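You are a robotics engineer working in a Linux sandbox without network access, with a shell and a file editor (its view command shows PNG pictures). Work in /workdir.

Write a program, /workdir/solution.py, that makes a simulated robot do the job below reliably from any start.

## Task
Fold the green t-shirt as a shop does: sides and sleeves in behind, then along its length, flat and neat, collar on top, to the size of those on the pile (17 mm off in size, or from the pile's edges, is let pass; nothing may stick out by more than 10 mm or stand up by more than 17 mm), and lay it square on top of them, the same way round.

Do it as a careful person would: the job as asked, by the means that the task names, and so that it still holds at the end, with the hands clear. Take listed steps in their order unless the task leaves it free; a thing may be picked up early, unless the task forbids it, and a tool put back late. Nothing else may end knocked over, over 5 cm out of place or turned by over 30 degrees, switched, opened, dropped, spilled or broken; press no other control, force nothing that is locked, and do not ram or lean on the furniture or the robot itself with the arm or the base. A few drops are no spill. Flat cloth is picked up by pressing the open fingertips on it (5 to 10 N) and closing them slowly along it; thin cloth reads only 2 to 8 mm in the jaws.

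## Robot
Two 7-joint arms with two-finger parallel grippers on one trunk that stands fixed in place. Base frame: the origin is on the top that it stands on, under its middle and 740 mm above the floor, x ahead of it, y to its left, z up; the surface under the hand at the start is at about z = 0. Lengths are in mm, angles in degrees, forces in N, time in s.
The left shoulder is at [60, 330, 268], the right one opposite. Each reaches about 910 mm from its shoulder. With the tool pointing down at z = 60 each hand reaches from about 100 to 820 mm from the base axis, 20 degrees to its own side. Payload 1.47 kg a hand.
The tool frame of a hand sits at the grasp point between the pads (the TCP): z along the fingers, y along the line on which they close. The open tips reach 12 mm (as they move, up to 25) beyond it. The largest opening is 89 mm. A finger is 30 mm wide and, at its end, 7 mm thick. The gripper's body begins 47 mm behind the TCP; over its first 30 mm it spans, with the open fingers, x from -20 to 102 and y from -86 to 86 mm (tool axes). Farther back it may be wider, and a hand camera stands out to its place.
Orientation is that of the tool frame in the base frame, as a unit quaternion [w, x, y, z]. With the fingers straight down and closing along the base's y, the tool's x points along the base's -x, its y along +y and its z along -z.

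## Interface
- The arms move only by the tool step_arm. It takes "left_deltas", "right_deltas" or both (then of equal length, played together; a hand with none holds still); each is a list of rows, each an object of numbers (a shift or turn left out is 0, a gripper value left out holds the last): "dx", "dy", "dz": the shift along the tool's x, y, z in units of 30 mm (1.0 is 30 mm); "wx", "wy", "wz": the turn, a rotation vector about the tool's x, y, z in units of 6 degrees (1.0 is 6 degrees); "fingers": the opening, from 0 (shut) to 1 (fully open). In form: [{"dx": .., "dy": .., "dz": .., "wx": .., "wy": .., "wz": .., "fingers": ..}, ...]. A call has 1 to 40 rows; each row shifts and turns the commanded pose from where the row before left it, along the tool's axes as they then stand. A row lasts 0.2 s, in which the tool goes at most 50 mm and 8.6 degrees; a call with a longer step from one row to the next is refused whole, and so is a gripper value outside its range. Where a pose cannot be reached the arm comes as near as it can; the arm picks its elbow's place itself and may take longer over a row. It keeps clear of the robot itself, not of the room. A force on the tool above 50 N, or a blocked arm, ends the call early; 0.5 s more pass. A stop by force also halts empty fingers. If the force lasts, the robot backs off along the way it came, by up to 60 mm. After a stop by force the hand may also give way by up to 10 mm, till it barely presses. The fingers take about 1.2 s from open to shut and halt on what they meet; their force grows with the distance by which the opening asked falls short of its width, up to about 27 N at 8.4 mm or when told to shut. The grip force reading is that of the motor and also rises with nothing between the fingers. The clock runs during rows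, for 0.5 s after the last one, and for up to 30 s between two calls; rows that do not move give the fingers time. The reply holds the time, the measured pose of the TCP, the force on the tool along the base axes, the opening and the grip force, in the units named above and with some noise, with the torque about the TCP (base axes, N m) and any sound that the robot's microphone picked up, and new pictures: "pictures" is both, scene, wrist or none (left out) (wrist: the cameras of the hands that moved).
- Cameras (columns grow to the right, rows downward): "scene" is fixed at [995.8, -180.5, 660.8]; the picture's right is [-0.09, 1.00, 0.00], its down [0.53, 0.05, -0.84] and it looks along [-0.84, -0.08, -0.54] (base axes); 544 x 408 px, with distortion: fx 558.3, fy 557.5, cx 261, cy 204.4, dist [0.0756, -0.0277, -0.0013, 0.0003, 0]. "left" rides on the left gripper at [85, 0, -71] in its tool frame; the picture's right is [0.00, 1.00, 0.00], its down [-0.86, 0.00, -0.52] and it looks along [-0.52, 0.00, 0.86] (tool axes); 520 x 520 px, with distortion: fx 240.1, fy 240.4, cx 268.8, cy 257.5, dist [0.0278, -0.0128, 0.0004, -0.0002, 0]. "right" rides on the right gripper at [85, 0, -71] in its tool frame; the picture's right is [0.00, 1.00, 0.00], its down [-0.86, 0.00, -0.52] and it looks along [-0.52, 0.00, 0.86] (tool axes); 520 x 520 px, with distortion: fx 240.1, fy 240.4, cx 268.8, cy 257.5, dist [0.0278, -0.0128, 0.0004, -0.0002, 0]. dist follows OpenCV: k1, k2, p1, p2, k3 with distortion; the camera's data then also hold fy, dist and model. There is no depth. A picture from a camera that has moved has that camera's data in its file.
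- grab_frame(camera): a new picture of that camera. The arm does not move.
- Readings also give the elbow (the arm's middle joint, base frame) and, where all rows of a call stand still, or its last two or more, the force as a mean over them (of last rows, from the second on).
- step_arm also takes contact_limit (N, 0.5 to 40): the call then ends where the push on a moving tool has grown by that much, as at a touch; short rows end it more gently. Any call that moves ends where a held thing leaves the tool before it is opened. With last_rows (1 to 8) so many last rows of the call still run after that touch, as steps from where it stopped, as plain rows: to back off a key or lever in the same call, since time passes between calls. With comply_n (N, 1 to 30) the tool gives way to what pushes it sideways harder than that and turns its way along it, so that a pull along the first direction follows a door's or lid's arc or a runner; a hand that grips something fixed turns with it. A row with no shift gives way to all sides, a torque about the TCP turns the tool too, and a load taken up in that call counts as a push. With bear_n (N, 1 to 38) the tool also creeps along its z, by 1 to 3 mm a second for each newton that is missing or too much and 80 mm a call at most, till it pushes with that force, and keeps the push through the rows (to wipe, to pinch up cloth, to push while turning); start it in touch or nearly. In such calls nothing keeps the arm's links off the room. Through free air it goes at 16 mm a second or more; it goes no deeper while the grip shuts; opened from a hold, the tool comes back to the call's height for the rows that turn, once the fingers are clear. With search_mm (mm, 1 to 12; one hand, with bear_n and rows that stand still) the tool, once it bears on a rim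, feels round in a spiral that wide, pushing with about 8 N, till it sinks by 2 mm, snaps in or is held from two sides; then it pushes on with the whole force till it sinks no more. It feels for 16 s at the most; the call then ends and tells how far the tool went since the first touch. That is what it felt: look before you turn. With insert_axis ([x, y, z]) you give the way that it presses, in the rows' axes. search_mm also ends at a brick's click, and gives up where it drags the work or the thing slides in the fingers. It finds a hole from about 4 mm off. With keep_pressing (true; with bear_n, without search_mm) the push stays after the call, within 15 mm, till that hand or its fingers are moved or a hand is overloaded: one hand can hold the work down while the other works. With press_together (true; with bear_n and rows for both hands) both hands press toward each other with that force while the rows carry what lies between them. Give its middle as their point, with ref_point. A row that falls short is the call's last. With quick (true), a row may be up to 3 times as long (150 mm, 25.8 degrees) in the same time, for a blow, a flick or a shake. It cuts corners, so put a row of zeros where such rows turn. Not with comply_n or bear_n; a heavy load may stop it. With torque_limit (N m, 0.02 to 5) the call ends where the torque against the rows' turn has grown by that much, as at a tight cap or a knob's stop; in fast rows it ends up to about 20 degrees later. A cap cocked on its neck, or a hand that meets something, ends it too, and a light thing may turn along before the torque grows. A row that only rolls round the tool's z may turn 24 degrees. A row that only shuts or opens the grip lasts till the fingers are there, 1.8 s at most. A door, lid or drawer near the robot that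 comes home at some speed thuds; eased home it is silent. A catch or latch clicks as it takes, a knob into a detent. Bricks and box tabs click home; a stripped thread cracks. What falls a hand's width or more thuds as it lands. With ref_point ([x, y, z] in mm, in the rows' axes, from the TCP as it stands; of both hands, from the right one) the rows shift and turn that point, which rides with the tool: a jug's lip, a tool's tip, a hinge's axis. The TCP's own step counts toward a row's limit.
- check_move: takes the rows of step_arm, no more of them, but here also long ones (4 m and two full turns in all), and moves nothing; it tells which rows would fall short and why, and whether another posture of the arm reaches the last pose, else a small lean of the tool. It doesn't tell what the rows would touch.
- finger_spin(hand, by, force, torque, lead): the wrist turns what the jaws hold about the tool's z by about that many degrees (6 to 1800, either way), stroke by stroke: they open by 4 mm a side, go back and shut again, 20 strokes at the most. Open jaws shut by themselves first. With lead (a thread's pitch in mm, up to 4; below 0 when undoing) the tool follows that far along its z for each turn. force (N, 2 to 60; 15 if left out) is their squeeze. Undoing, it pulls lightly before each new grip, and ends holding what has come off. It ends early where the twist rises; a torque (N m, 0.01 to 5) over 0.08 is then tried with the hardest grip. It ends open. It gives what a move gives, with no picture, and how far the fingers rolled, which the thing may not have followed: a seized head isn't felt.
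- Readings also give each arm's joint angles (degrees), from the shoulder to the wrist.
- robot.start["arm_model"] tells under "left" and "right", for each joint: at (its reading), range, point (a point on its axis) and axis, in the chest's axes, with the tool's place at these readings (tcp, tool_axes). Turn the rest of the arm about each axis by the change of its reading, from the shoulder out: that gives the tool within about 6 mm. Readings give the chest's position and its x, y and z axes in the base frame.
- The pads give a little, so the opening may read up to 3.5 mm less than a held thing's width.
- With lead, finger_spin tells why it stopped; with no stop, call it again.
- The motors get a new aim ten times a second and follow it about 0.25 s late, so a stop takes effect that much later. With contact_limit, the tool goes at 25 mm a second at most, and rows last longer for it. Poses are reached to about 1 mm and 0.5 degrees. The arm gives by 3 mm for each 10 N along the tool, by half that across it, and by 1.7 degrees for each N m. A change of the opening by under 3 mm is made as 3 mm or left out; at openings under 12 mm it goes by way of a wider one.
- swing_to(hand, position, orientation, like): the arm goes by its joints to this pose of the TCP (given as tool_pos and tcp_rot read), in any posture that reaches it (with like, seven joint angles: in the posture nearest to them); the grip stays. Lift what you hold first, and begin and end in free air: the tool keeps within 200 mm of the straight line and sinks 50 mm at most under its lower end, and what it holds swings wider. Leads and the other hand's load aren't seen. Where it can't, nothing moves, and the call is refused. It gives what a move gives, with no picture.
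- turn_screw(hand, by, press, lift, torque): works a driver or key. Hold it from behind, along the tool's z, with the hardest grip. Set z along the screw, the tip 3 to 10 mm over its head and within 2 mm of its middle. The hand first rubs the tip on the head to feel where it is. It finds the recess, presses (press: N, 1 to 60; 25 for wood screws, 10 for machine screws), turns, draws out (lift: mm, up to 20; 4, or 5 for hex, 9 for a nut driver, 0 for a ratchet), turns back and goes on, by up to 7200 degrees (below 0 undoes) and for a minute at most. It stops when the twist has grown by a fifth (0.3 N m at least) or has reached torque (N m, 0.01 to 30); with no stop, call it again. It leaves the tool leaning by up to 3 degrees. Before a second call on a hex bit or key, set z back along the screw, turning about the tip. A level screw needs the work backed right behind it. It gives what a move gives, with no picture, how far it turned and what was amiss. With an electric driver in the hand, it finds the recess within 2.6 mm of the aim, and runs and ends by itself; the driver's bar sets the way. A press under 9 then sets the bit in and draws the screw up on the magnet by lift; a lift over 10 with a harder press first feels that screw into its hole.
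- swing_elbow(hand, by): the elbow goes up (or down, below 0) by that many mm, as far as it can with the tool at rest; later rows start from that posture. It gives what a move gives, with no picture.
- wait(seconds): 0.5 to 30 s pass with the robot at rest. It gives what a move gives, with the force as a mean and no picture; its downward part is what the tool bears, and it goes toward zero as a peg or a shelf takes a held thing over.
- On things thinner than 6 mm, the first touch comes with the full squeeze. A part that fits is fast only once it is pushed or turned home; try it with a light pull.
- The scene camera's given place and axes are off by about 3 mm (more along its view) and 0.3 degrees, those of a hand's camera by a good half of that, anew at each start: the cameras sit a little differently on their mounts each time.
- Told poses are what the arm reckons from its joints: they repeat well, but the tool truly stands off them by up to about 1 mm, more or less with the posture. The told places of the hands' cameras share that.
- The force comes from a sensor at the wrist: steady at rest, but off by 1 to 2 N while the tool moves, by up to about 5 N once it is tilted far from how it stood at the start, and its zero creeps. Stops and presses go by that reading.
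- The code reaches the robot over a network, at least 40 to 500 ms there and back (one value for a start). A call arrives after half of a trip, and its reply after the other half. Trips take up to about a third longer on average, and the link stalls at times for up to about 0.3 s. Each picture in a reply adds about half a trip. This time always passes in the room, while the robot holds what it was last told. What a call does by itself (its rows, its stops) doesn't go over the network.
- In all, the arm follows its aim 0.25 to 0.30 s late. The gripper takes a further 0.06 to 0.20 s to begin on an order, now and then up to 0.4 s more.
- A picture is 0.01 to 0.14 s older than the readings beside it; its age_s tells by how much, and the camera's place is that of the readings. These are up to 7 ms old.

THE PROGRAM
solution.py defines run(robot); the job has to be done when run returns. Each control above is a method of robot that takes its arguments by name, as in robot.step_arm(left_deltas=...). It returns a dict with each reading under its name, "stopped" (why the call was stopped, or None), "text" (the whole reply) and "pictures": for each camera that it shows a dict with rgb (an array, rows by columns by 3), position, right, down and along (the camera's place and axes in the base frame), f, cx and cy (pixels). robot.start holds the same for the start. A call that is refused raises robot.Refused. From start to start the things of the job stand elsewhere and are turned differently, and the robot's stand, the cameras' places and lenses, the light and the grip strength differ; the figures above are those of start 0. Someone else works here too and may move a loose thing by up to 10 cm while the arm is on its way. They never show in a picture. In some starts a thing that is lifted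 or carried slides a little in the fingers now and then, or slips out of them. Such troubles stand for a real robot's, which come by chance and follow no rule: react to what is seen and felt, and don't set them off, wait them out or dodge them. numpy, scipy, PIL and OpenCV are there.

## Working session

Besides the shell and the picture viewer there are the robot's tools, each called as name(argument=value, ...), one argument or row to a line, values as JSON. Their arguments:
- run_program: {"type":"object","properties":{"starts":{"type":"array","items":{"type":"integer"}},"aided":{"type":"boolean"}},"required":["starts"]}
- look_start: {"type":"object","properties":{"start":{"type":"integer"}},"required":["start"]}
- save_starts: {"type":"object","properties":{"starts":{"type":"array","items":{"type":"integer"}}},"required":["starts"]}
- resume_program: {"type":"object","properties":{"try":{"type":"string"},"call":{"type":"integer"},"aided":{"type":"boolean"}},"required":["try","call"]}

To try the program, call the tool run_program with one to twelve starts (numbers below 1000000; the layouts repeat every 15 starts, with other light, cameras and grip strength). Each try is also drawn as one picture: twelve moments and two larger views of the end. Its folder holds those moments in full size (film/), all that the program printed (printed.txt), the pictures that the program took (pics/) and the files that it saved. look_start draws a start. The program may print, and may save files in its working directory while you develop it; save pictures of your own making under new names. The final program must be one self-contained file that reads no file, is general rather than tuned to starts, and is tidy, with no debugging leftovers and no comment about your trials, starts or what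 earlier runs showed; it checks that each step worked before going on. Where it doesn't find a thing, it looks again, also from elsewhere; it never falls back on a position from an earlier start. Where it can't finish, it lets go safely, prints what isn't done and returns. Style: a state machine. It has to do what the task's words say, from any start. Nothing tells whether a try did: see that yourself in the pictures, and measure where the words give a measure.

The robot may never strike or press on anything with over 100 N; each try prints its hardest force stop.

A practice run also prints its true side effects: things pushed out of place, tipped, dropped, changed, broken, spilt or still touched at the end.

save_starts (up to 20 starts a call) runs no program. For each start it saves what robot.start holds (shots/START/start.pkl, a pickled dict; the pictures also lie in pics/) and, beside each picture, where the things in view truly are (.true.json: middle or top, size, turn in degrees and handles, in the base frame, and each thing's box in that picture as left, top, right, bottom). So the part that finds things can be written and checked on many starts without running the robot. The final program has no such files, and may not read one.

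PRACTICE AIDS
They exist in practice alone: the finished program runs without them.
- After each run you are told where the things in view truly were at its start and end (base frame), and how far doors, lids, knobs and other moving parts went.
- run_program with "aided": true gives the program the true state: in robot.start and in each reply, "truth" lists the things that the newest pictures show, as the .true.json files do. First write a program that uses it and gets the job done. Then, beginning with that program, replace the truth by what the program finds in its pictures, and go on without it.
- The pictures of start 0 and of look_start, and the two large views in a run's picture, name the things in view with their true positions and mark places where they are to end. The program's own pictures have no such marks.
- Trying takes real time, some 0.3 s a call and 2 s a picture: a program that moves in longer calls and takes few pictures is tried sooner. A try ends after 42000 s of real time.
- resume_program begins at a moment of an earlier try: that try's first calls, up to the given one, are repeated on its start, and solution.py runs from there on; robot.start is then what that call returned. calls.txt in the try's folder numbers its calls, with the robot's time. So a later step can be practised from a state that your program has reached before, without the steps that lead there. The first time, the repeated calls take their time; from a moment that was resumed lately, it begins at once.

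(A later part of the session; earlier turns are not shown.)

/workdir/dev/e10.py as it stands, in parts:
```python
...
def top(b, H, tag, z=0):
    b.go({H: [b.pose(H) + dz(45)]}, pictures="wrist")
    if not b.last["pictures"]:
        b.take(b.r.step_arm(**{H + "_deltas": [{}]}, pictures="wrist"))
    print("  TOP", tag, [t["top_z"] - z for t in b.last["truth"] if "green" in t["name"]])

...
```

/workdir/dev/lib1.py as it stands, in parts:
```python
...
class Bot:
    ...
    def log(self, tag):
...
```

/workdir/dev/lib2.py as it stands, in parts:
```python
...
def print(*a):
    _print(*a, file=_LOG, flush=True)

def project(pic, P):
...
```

View /workdir/tmp/a.png

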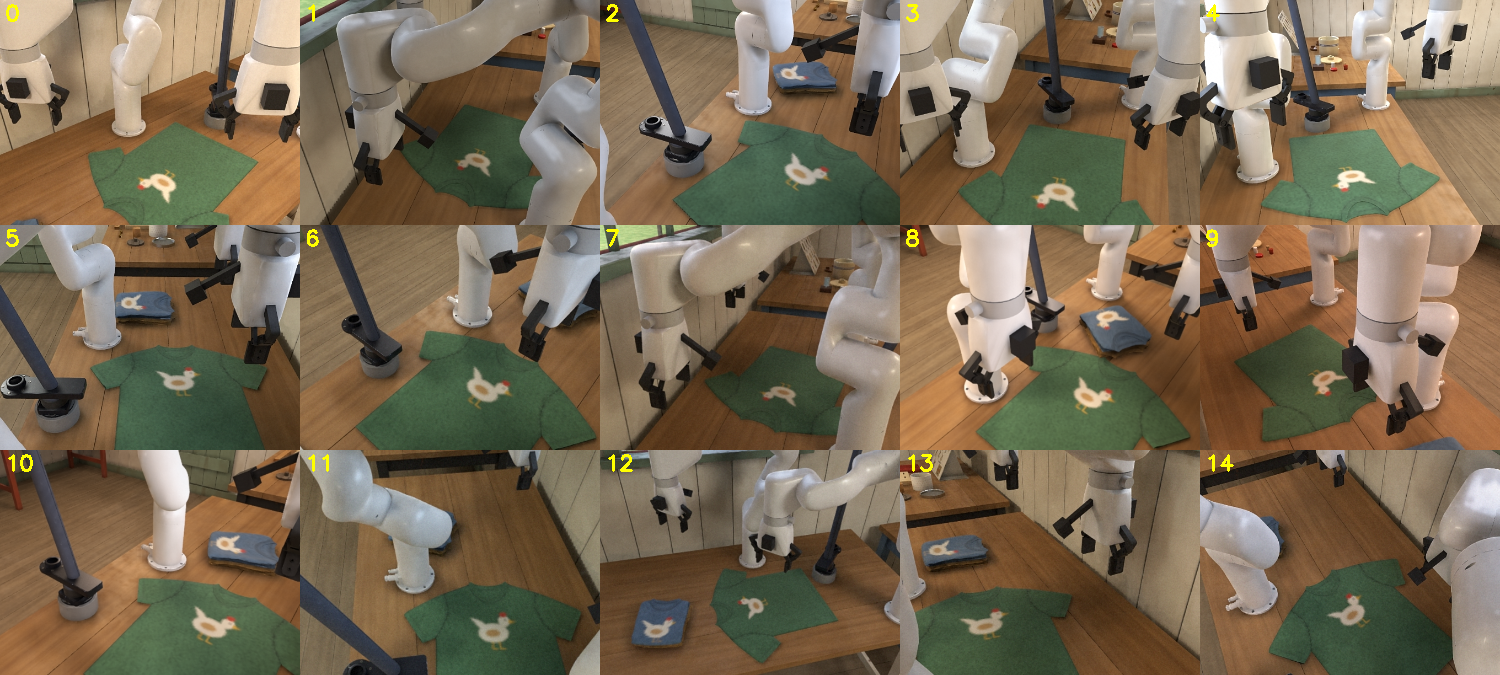

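```bash
cd /workdir && cat > dev/truth.py <<'E'
import json,glob,numpy as np,pickle
def load(i):
    T={}
    for f in glob.glob(f'shots/{i}/pics/*.true.json'):
        d=json.load(open(f)); d=d if isinstance(d,list) else d.get('things',d)
        for t in d: T[t['name']]=t
    return T
E
python3 - <<'E'
import sys; sys.path.insert(0,'dev')
from truth import *
import os
print(sorted(int(d) for d in os.listdir('shots')))
for i in range(15):
    T=load(i); g=T['green t-shirt']; c=np.array(g['own_corners']); hem=(c[0]+c[1])[:2]/2; u=np.array(g['neck'][:2])-hem
    b=T.get('folded blue t-shirt')
    print(i,'hem',hem.round(),'ax',round(np.degrees(np.arctan2(u[1],u[0])),1),'pile',b and (b['centre'][:2],b['yaw']+90))
s=pickle.load(open('shots/0/start.pkl','rb')); m=s['arm_model']['left']; print(m['range']); print(np.round(m['point'])); print(m['tcp'])
print(load(8))
E
cat dev/vis0.py | head -60; cat dev/dry.py
```

```text
[0, 1, 2, 3, 4, 5, 6, 7, 8, 9, 10, 11, 12, 13, 14, 15, 16, 17, 18, 19, 28, 34, 43, 49, 58, 64, 73, 79, 88, 94, 103, 109, 118, 124, 133, 139, 148, 154, 163, 169, 178, 184, 199]
0 hem [118. -28.] ax -37.7 pile ([634.0, -519.0], 215.0)
1 hem [ 224. -166.] ax 79.4 pile None
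2 hem [ 191. -174.] ax 68.4 pile ([177.0, 552.0], 29.0)
3 hem [114.   8.] ax -42.7 pile ([612.0, -398.0], 219.0)
4 hem [90. -8.] ax -38.6 pile ([689.0, -433.0], 240.0)
5 hem [ 315. -150.] ax 91.8 pile ([194.0, 510.0], 3.0)
6 hem [ 266. -160.] ax 90.3 pile ([235.0, 562.0], -18.0)
7 hem [ 225. -166.] ax 78.7 pile ([162.0, 551.0], 25.0)
8 hem [ 318. -446.] ax 90.9 pile ([220.0, 115.0], -29.0)
9 hem [ 355. -129.] ax 104.7 pile ([215.0, 567.0], -9.0)
10 hem [ 326. -129.] ax 92.7 pile ([241.0, 507.0], 24.0)
11 hem [ 244. -164.] ax 84.3 pile ([106.0, 528.0], -19.0)
12 hem [111.  13.] ax -42.3 pile ([579.0, -417.0], 212.0)
13 hem [ 199. -208.] ax 81.5 pile ([246.0, 481.0], -2.0)
14 hem [ 358. -134.] ax 101.9 pile ([116.0, 560.0], -10.0)
[[-175.0, 175.0], [-116.0, 118.0], [-175.0, 175.0], [-3.0, 181.0], [-175.0, 175.0], [-95.0, 178.0], [-175.0, 175.0]]
[[ 60. 330.   0.]
 [ 60. 330.   0.]
 [140. 296. 280.]
 [177. 262. 265.]
 [443.  34. 294.]
 [443.  34. 294.]
 [500. -16. 197.]]
[499.8, -15.8, 47.2]
{'green t-shirt': {'name': 'green t-shirt', 'centre': [315.0, -214.0, 2.0], 'corners': [[565.0, -96.0, 2.0], [61.0, -104.0, 3.0], [152.0, -449.0, 2.0], [485.0, -444.0, 3.0]], 'top_z': 9.0, 'own_corners': [[152.0, -449.0, 2.0], [485.0, -444.0, 3.0], [565.0, -96.0, 2.0], [61.0, -104.0, 3.0]], 'lies_open': 1.0, 'neck': [312.0, -12.0, 2.0], 'box': [-6, -17, 345, 247]}, 'folded blue t-shirt': {'name': 'folded blue t-shirt', 'centre': [220.0, 115.0, 32.0], 'size': [189.0, 229.0, 21.0], 'yaw': -119.0, 'tilt': 0, 'foot_top_z': [21.0, 44.0], 'box': [358, -17, 542, 81]}, 'folded yellow t-shirt': {'name': 'folded yellow t-shirt', 'centre': [223.0, 108.0, 11.0], 'size': [189.0, 229.0, 21.0], 'yaw': -122.0, 'tilt': 0, 'foot_top_z': [-2.0, 24.0], 'box': [340, -17, 459, 84]}}
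import json, numpy as np, cv2
def load(path):
    d=json.load(open(path.replace('.png','.json')))
    d['rgb']=cv2.imread(path)[...,::-1].copy()
    return d
def project(pic,P):
    d=np.asarray(P,float)-np.asarray(pic['position'])
    z=d@np.asarray(pic['along']); zz=np.maximum(z,1e-6)
    x=d@np.asarray(pic['right'])/zz; y=d@np.asarray(pic['down'])/zz
    k1,k2,p1,p2,k3=pic['dist']; r2=np.minimum(x*x+y*y,4); g=1+k1*r2+k2*r2**2+k3*r2**3
    u=pic['cx']+pic['f']*(x*g+2*p1*x*y+p2*(r2+2*x*x)); v=pic['cy']+pic['fy']*(y*g+p1*(r2+2*y*y)+2*p2*x*y)
    bad=(z<=1)|(r2>=4)
    return np.where(bad,-9,u),np.where(bad,-9,v)
def top(pic,x0=-200,x1=900,y0=-800,y1=800,res=2,z=3):
    X,Y=np.meshgrid(np.arange(x1,x0,-res),np.arange(y1,y0,-res),indexing='ij')
    u,v=project(pic,np.stack([X,Y,np.full(X.shape,z)],-1))
    return cv2.remap(pic['rgb'],u.astype('f'),v.astype('f'),cv2.INTER_CUBIC)

_frame = frame
def frame(p):
    p = np.array(p); p[2] = max(p[2], 25 if p[1] < 370 else 60)
    return _frame(p)
def pinch(b, ps, opening=34, top=4, force=7):
    b.go({h: [p + dz(top + 50), p + dz(top + 4)] for h, p in ps.items()}, gap=opening)
    b.log("pinch")
def green_rect(pic, c, u, z, tag):
    return v3(c), u, 229, 189
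def loc(b, tag, o, u):
    b.log(tag)
_go = Bot.go
def go(self, ways, **kw):
    kw.pop("bear_n", 0); kw.pop("pictures", 0)
    return _go(self, {h: [np.array([p[0], p[1], max(p[2], 25 if p[1] < 370 else 60), *p[3:]]) for p in w] for h, w in ways.items()}, **kw)
Bot.go = go
Bot.fingers = lambda *a, **k: None
def green_rect(pic, c, u, z, tag):
    global PTS
    PTS = np.array([v3(c) - 105 * u + 85 * np.cross(UP, u)])
    return v3(c), u, 229, 189
```

```bash
cd /workdir && grep -l "held thing" runs/*/log.txt runs/*/printed.txt 2>/dev/null | wc -l; grep -H "held thing" runs/*/log.txt runs/*/printed.txt | grep -v "in row [12] " | cut -c1-150; ls runs | wc -l; ls runs/007_start0/pics runs/007_start13/pics | head -30; du -sh runs
```

```text
38
runs/010_start103/log.txt:   stopped: stopped in row 34 (right hand): the held thing left the tool; the commanded pose is now the measured one
runs/010_start103/log.txt:   OFF left [-178.1 -104.5    1.   -91.9   17.3    5.5] ['stopped in row 34 (right hand): the held thing left the tool; the 
runs/010_start103/log.txt:   OFF right [  7.8 -50.5  -1.   88.9 -17.   -4.9] ['stopped in row 34 (right hand): the held thing left the tool; the comma
85
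runs/007_start0/pics:
000_left.json
000_left.png
000_right.json
000_right.png
000_scene.json
000_scene.png
004_left.json
004_left.png
007_left.json
007_left.png
009_left.json
009_left.png
020_left.json
020_left.png
022_left.json
022_left.png
027_right.json
027_right.png
030_right.json
030_right.png
033_right.json
033_right.png
043_right.json
043_right.png
046_right.json
046_right.png

runs/007_start13/pics:
000_left.json
737M	runs
```

```bash
cd /workdir && cat > tmp/col.py <<'E'
import sys; sys.path.insert(0,'dev')
from truth import *; import vis0, cv2, os
S=sorted(int(d) for d in os.listdir('shots'))
G=[];W=[];B=[];pts=[]
im=np.full((700,700,3),255,np.uint8)
def put(c,col): cv2.circle(im,(int(350+c[0]*350),int(350-c[1]*350)),2,col,-1)
for i in S:
    s=pickle.load(open(f'shots/{i}/start.pkl','rb')); T=load(i); g=T['green t-shirt']; c=np.array(g['own_corners'],float); hem=(c[0]+c[1])/2; u=np.array(g['neck'])-hem; u/=np.linalg.norm(u); n=np.cross([0,0,1],u)
    for k,p in s['pictures'].items():
        f=np.log(cv2.GaussianBlur(p['rgb'].astype('f'),(0,0),1.2)+4)
        def samp(P):
            a,b=vis0.project(p,P); ok=(a>2)&(b>2)&(a<f.shape[1]-2)&(b<f.shape[0]-2)
            v=f[b[ok].astype(int),a[ok].astype(int)]; return np.column_stack([v[:,0]-v[:,1],v[:,2]-v[:,1],np.exp(v[:,1])])
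        r=np.random.rand(60,2)
        for v in samp(hem+(10+r[:,:1]*180)*u+(r[:,1:]*300-150)*n): put(v,(0,160,0))
        for v in samp(hem+(10+r[:,:1]*180)*u+np.sign(r[:,1:]-.5)*(185+r[:,1:]*40)*n): put(v,(0,100,255))
        b=T.get('folded blue t-shirt')
        if b:
            a=np.radians(b['yaw']+90); a=np.array([np.cos(a),np.sin(a),0]); m=np.cross([0,0,1],a)
            for v in samp(np.array([*b['centre'][:2],42])+(20+r[:30,:1]*60)*a+(r[:30,1:]*150-75)*m): put(v,(255,0,0))
for k in range(-10,11,2):
    cv2.line(im,(350+k*35,0),(350+k*35,700),(0,0,0) if k==0 else (200,200,200)); cv2.line(im,(0,350+k*35),(700,350+k*35),(0,0,0) if k==0 else (200,200,200))
cv2.imwrite('tmp/a.png',im)
E
python3 tmp/col.py
```

```text
(no output)
```

View /workdir/tmp/a.png

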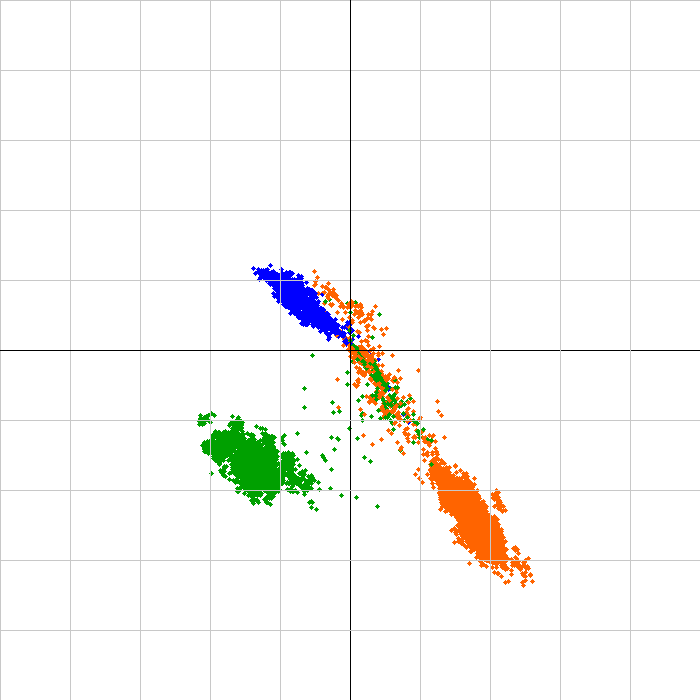

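```bash
cd /workdir && cat > tmp/tv.py <<'E'
import sys; sys.path.insert(0,'dev')
from truth import *; import vis0, cv2
out=[]
for i in (8,10,4):
    s=pickle.load(open(f'shots/{i}/start.pkl','rb')); row=[]
    for k in ('scene','left','right'):
        im=vis0.top(s['pictures'][k],-300,1000,-1000,1000,4,0)[...,::-1].copy()
        for x in range(-200,1001,200): cv2.line(im,(0,(1000-x)//4),(8,(1000-x)//4),(0,255,255)); cv2.putText(im,str(x),(10,(1000-x)//4+4),0,.3,(0,255,255))
        for y in range(-800,1001,200): cv2.putText(im,str(y),((1000-y)//4-10,320),0,.3,(0,255,255))
        row.append(im)
    out.append(np.hstack(row))
cv2.imwrite('tmp/a.png',np.vstack(out))
E
python3 tmp/tv.py
```

```text
(no output)
```

View /workdir/tmp/a.png

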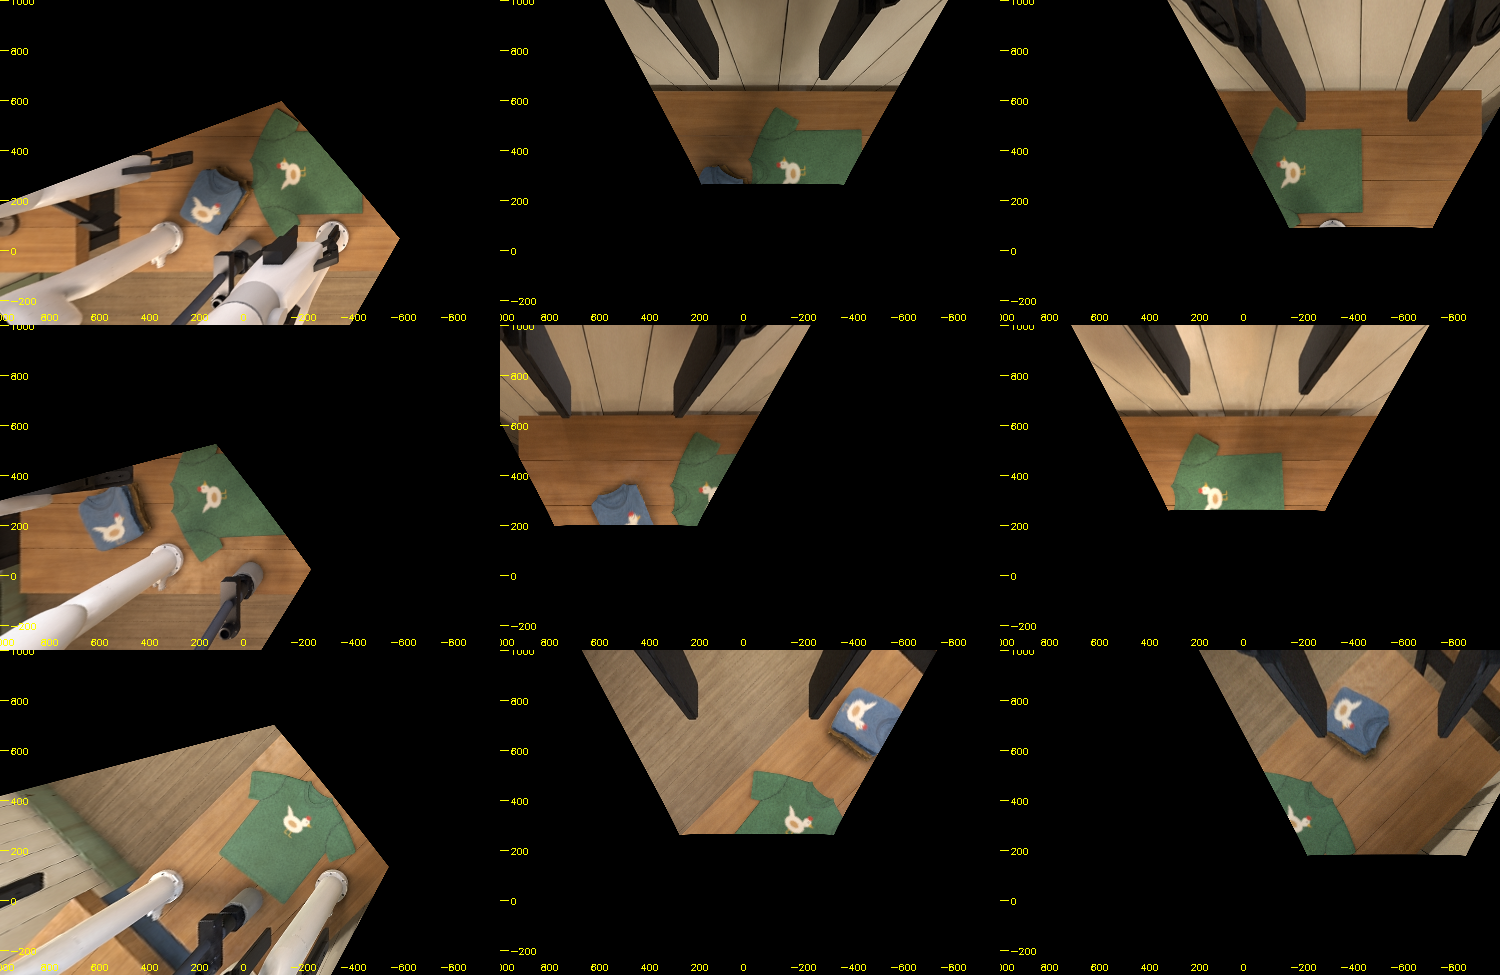

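```bash
mkdir -p /workdir/src && cd /workdir && cat > src/a_geometry.py <<'E'
"""Fold the green t-shirt as a shop does and lay it square on the pile.

The shirt stays face up. Each side is pinched on its fold line, lifted till it hangs and laid down
so that it trails in behind; the lower half goes under in the same way. The folded shirt is slid in
line with the pile, drawn onto it by its fold, squared up and patted flat.

Lengths are in mm, angles in degrees. A point on the table is a complex number, x + iy.
"""
import re
from collections import Counter
from typing import NamedTuple

import cv2
import numpy as np
from scipy import ndimage, optimize, spatial
from scipy.spatial.transform import Rotation

# ---------------------------------------------------------------- geometry


def heading(angle):
    return np.exp(1j * np.radians(angle))


def bearing(vector):
    return np.degrees(np.angle(vector))


def wrap(angle):
    return (angle + 180) % 360 - 180


def excess(value):
    return np.maximum(value, 0)


class Place(NamedTuple):
    """A frame on the table. On a shirt, its real axis points to the collar."""
    origin: complex
    angle: float

    def __call__(self, local):
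        return self.origin + local * heading(self.angle)

    def local(self, point):
        return (point - self.origin) / heading(self.angle)

    def moved(self, shift, turn=0.0):
        return Place(self(shift), self.angle + turn)


def box(length, width):
    return np.array([-length + 1j * width, length + 1j * width, length - 1j * width, -length - 1j * width]) / 2


def shirt_outline(left, right):
    return np.concatenate([left, [NECK], np.conj(right[::-1])])


def rim(outline, spacing):
    """Evenly spaced points along a clockwise outline, and the outward direction at each."""
    points, normals = [], []
    for a, b in zip(outline, np.roll(outline, -1)):
        count = max(1, round(abs(b - a) / spacing))
        points.append(a + (b - a) * (np.arange(count) + 0.5) / count)
        normals.append(np.full(count, 1j * (b - a) / abs(b - a)))
    return np.concatenate(points), np.concatenate(normals)


# The open shirt has its origin in the middle of the hem, a folded one in its centre.
LENGTH, SPAN, NECK = 447, 520, 434
OPEN_SIDE = np.array([166j, 262 + 166j, 250 + 207j, 338 + 260j, 410 + 135j, LENGTH + 58j])
TUCKED_SIDE = np.array([84j, 424 + 87j, LENGTH + 58j])
OPEN = shirt_outline(OPEN_SIDE, OPEN_SIDE)
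ONE_SIDE_IN = {1: shirt_outline(TUCKED_SIDE, OPEN_SIDE), -1: shirt_outline(OPEN_SIDE, TUCKED_SIDE)}
STRIP = shirt_outline(TUCKED_SIDE, TUCKED_SIDE)
PILE_LENGTH, PILE_WIDTH, PILE_TOP = 229, 189, 42
PILE = box(PILE_LENGTH - 4, PILE_WIDTH - 4)
PACKET = np.array([-114 + 87j, 92 + 91j, 114 + 58j, 102, 114 - 58j, 92 - 91j, -114 - 87j])
PACKET_EDGE = 13    # height of a folded shirt's outline above what it lies on

E
cat > src/b_vision.py <<'E'
# ---------------------------------------------------------------- seeing

CELL = 2.0
GRID = np.arange(-240, 960, CELL)[:, None] + 1j * np.arange(-960, 960, CELL)


def look_down(picture, z):
    """The picture as seen from above on the level z, and how finely it resolves each cell."""
    rays = np.stack([GRID.real, GRID.imag, np.full(GRID.shape, z)], -1) - picture["position"]
    depth = np.maximum(rays @ picture["along"], 1e-6)
    x, y = rays @ picture["right"] / depth, rays @ picture["down"] / depth
    k1, k2, p1, p2, k3 = picture.get("dist", np.zeros(5))
    r2 = np.minimum(x * x + y * y, 3)
    radial = 1 + k1 * r2 + k2 * r2 ** 2 + k3 * r2 ** 3
    column = picture["cx"] + picture["f"] * (x * radial + 2 * p1 * x * y + p2 * (r2 + 2 * x * x))
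    row = picture["cy"] + picture.get("fy", picture["f"]) * (y * radial + p1 * (r2 + 2 * y * y) + 2 * p2 * x * y)
    rows, columns = picture["rgb"].shape[:2]
    seen = (r2 < 3) & (column > 1) & (column < columns - 2) & (row > 1) & (row < rows - 2)
    smooth = cv2.GaussianBlur(picture["rgb"].astype("f"), (0, 0), 0.8)
    top = cv2.remap(smooth, np.where(seen, column, 0).astype("f"), np.where(seen, row, 0).astype("f"), cv2.INTER_LINEAR)
    return top, seen * (rays[..., 2] ** 2 / (rays ** 2).sum(-1) ** 1.5) ** 2


def colours(top, seen):
    """Masks of green cloth, blue cloth and bare wood. The wood sets the white balance."""
    red, green, blue = np.moveaxis(np.log(top + 4), -1, 0)
    wooden = seen & (red - blue > 0.55)
    warmth, light = (np.median((red - blue)[wooden]), np.median(green[wooden])) if wooden.sum() > 200 else (0.85, 4.4)
    cold = warmth - (red - blue)
    is_green = seen & (2 * green - red - blue > 0.36) & (cold > 0.4)
    is_blue = seen & ~is_green & (cold > 0.93) & (green > light - 0.9)
    return is_green, is_blue, seen & (cold < 0.35)


class View:
    """Maps of the green and the blue cloth: 1 where it is, -1 where it isn't, 0 where unknown."""

    def __init__(self, pictures, z):
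        green = blue = weight = 0
        for picture in pictures:
            top, fineness = look_down(picture, z)
            is_green, is_blue, is_wood = colours(top, fineness > 0)
            green = green + fineness * (1.0 * is_green - is_wood - is_blue)
            blue = blue + fineness * (1.0 * is_blue - is_wood)
            weight = weight + fineness * (is_green | is_blue | is_wood)
        self.green, self.blue = ((field / (weight + 1e-12)).astype("f") for field in (green, blue))


def sample(field, points):
    cell = (points - GRID[0, 0]) / CELL
    return ndimage.map_coordinates(field, [cell.real, cell.imag], order=1)


def search(field, outline, angles):
    """The place, to within a few cells, where the outline covers most of the cloth."""
    shrink = 4
    coarse = cv2.resize(field, None, fx=1 / shrink, fy=1 / shrink, interpolation=cv2.INTER_AREA)
    half = int(abs(outline).max() / CELL / shrink) + 1
    found = []
    for angle in angles:
        corners = outline * heading(angle) / CELL / shrink + half * (1 + 1j)
        stencil = np.zeros((2 * half + 1, 2 * half + 1), "f")
        cv2.fillPoly(stencil, [np.int32(np.round(np.column_stack([corners.imag, corners.real])))], 1)
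        score = cv2.filter2D(coarse, -1, stencil, borderType=cv2.BORDER_CONSTANT)
        i, j = np.unravel_index(score.argmax(), score.shape)
        found.append((score[i, j], Place(GRID[shrink * i + 2, shrink * j + 2], angle)))
    return max(found, key=lambda entry: entry[0])[1]


def refine(field, outline, place, stiffness=0.0):
    """Fit the outline to the cloth's edges. Stiffness holds it back where few of them are seen."""
    field = cv2.GaussianBlur(field, (0, 0), 1.2)
    points, normals = rim(outline, 5)
    middle = points.mean()
    probes = np.array([[2], [5], [9], [15]]) * normals

    def shifted(v):
        return place.moved(v[0] + 1j * v[1] + middle * (1 - heading(v[2])), v[2])

    def misfit(v):
        trial = shifted(v)
        contrast = sample(field, trial(points - probes)) - sample(field, trial(points + probes))
        return stiffness * np.linalg.norm(v * [1, 1, 2]) - contrast.mean()

    simplex = np.vstack([np.zeros(3), np.diag([8, 8, 3])])
    return shifted(optimize.minimize(misfit, np.zeros(3), method="Nelder-Mead",
                                     options=dict(initial_simplex=simplex, xatol=0.05, fatol=1e-4)).x)


def agreement(field, outline, place, margin=12):
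    """The shares of the outline that the map confirms and that it contradicts."""
    points, normals = rim(outline, 5)
    inner, outer = sample(field, place(points - margin * normals)), sample(field, place(points + margin * normals))
    return np.mean((inner > 0.5) & (outer < -0.5)), np.mean((inner < -0.5) | (outer > 0.5))


def locate(field, outline, angles, confirmed=0.6, contradicted=0.06):
    """Where cloth with this outline lies, or None."""
    place = refine(field, outline, search(field, outline, angles))
    good, bad = agreement(field, outline, place)
    return place if good >= confirmed and bad <= contradicted else None


def locate_pile(view, confirmed=0.6):
    """The top shirt of the pile. Its print lies on the half that is away from the collar."""
    place = locate(view.blue, PILE, range(0, 180, 8), confirmed, 0.12)
    if place is None:
        return None
    half = np.arange(20, 90, 3)[:, None] + 1j * np.arange(-50, 51, 3)
    ahead, behind = (np.mean(sample(view.blue, place(sign * half)) > 0.5) for sign in (1, -1))
    return place if ahead > behind else place.moved(0, 180)


def measure(field, place):
    """Centre, length and width of the folded shirt that lies about at this place."""
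    local = np.arange(-200, 201)[:, None] + 1j * np.arange(-170, 171)
    labels, _ = ndimage.label(ndimage.binary_opening(sample(field, place(local)) > 0, iterations=2))
    if not labels.any():
        return place, 0, 0
    points = local[labels == np.bincount(labels[labels > 0]).argmax()]
    low, high = (complex(pick(points.real), pick(points.imag)) for pick in (np.min, np.max))
    return place.moved((low + high) / 2), (high - low).real, (high - low).imag


E
cat > tmp/vtest.py <<'E'
import sys,time,os; sys.path.insert(0,'dev')
from truth import *
exec(open('src/a_geometry.py').read()+open('src/b_vision.py').read())
for i in sorted(int(d) for d in os.listdir('shots'))[:26]:
    s=pickle.load(open(f'shots/{i}/start.pkl','rb')); T=load(i); g=T['green t-shirt']; c=np.array(g['own_corners']); hem=complex(*((c[0]+c[1])[:2]/2)); tp=Place(hem,bearing(complex(*g['neck'][:2])-hem))
    t=time.time(); v=View(s['pictures'].values(),3)
    p=refine(v.green,OPEN,search(v.green,OPEN,range(0,360,8))); a=agreement(v.green,OPEN,p)
    o=f'{i:3} shirt {np.round(tp.local(p(220))-220,1)} {wrap(p.angle-tp.angle):.1f} {np.round(a,2)}'
    v=View(s['pictures'].values(),36); b=T.get('folded blue t-shirt')
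    p=refine(v.blue,PILE,search(v.blue,PILE,range(0,180,8))); a=agreement(v.blue,PILE,p); q=locate_pile(v,0.4)
    if b: o+=f'  pile {np.round(p.origin-complex(*b["centre"][:2]))} {q and round(wrap(q.angle-b["yaw"]-90),1)}'
    print(o,np.round(a,2),f'{time.time()-t:.1f}s')
E
python3 tmp/vtest.py
```

```text
  0 shirt (-4.5+3.6j) -1.0 [0.95 0.01]  pile (7+4j) None [0.58 0.16] 0.8s
  1 shirt (-1.2-3.1j) 0.2 [0.58 0.11] [0.05 0.23] 0.6s
  2 shirt (0.3+0.8j) 0.0 [0.93 0.01]  pile (-3-10j) None [0.52 0.13] 0.6s
  3 shirt (0.9-0.3j) -0.0 [0.99 0.01]  pile (-3-3j) 0.0 [0.77 0.09] 0.6s
  4 shirt (0.4+1.4j) 0.2 [0.99 0.  ]  pile (-3+1j) -2.0 [0.74 0.1 ] 0.6s
  5 shirt (-3-1.3j) -0.1 [0.92 0.01]  pile (-10-9j) 3.8 [0.54 0.05] 0.6s
  6 shirt (1.2+2.2j) -0.4 [0.97 0.01]  pile (-7+5j) 0.9 [0.45 0.05] 0.6s
  7 shirt (1.1+1.5j) -0.5 [0.71 0.  ]  pile (-106-1376j) None [0.15 0.02] 0.6s
  8 shirt (1+1.1j) 0.3 [0.94 0.01]  pile (-8+3j) -1.7 [0.62 0.1 ] 0.5s
  9 shirt (-0.5-2.5j) 0.2 [0.69 0.07]  pile (-9+9j) None [0.53 0.16] 0.5s
 10 shirt (-2.9-3.2j) -0.1 [0.92 0.01]  pile (-8-5j) None [0.55 0.32] 0.5s
 11 shirt (-0.3-0.9j) 0.3 [0.77 0.01]  pile (-7+1j) None [0.34 0.05] 0.5s
 12 shirt (-0.4-2.5j) -0.0 [0.76 0.05]  pile (-5-6j) None [0.69 0.23] 0.6s
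 13 shirt (2.2+0.4j) -0.5 [0.53 0.01]  pile (-3+7j) None [0.59 0.2 ] 0.6s
 14 shirt (-1.6-1j) 0.3 [0.82 0.01]  pile (-9-7j) None [0.25 0.02] 0.6s
 15 shirt (4.5+1.7j) -0.1 [0.99 0.01]  pile (2+1j) None [0.74 0.13] 0.6s
 16 shirt (-2.2-1.9j) 0.3 [0.81 0.01]  pile (25-1072j) None [0.16 0.05] 0.6s
 17 shirt (0.1-1.6j) 0.1 [0.64 0.02] [0.05 0.14] 0.6s
 18 shirt (-1.1-3j) 0.3 [0.8  0.13]  pile (-4-3j) -0.1 [0.75 0.1 ] 0.6s
 19 shirt (1.3+0.8j) 0.1 [0.78 0.21]  pile (-1-1j) -1.8 [0.79 0.08] 0.5s
 28 shirt (-0.4-2.1j) -0.3 [0.93 0.01]  pile (9+22j) None [0.31 0.  ] 0.4s
 34 shirt (-0.7-1.8j) 0.5 [0.83 0.01] [0.68 0.07] 0.5s
 43 shirt (-1.5-3.9j) 0.0 [0.93 0.01]  pile (8-6j) None [0.29 0.24] 0.4s
 49 shirt (-1.9-1.5j) -0.2 [0.99 0.  ]  pile (5+10j) None [0.57 0.28] 0.5s
 58 shirt (-0.6+0.1j) 0.1 [0.7  0.04]  pile (10+21j) None [0.33 0.01] 0.5s
 64 shirt (2.2-0.8j) 0.2 [0.91 0.01]  pile (-4+1j) -3.0 [0.74 0.1 ] 0.8s
```

```bash
cd /workdir && cat > tmp/vshow.py <<'E'
import sys,time,os; sys.path.insert(0,'dev')
from truth import *
exec(open('src/a_geometry.py').read()+open('src/b_vision.py').read())
rows=[]
for i in map(int,sys.argv[1:]):
    s=pickle.load(open(f'shots/{i}/start.pkl','rb')); row=[]
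    for k,p in s['pictures'].items():
        top,f=look_down(p,3); g,b,w=colours(top,f>0)
        im=(top*(f>0)[...,None]).astype(np.uint8)[...,::-1].copy(); m=im//2
        m[g]=(0,255,0); m[b]=(255,0,0); m[w]=(0,90,200)
        row.append(cv2.resize(m[::-1,::-1],(480,300)))
    rows.append(np.hstack(row))
cv2.imwrite('tmp/a.png',np.vstack(rows))
E
python3 tmp/vshow.py 1 19 9
```

```text
(no output)
```

View /workdir/tmp/a.png

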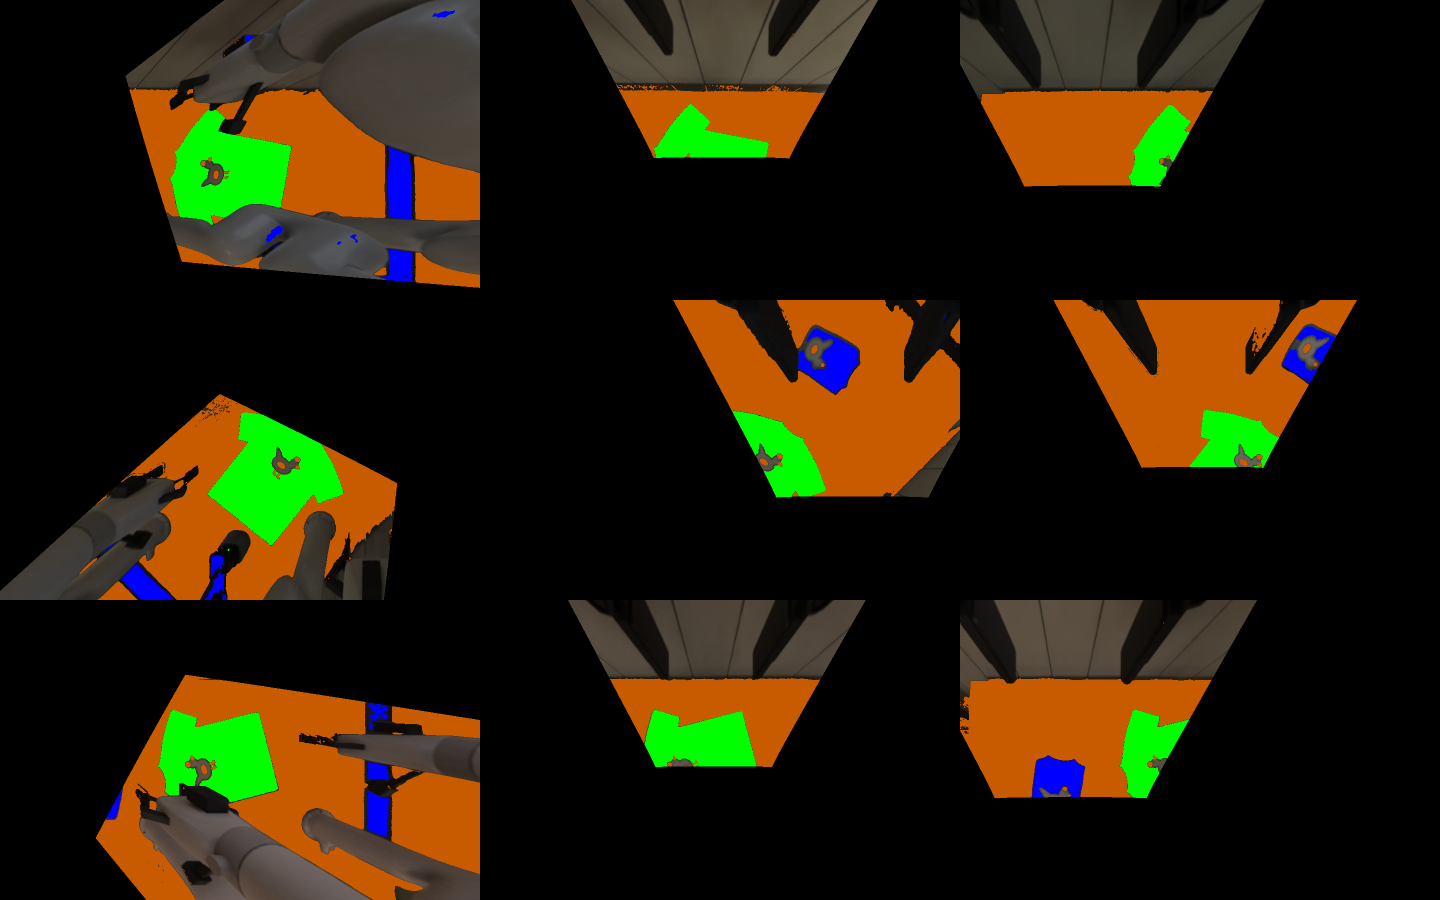

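```bash
cd /workdir && cat > tmp/vshow2.py <<'E'
import sys,time,os; sys.path.insert(0,'dev')
from truth import *
exec(open('src/a_geometry.py').read()+open('src/b_vision.py').read())
row=[]
for i in map(int,sys.argv[1:]):
    s=pickle.load(open(f'shots/{i}/start.pkl','rb')); v=View(s['pictures'].values(),3)
    p=refine(v.green,OPEN,search(v.green,OPEN,range(0,360,8)))
    L=np.arange(500,-60,-1.5)[:,None]+1j*np.arange(300,-300,-1.5)
    im=cv2.cvtColor((sample(v.green,p(L))*120+128).astype(np.uint8),cv2.COLOR_GRAY2BGR)
    cv2.polylines(im,[np.int32(np.column_stack([300-OPEN.imag,500-OPEN.real])/1.5)],True,(0,0,255)); row.append(im)
cv2.imwrite('tmp/a.png',np.hstack(row))
E
python3 tmp/vshow2.py 1 19 3
```

```text
(no output)
```

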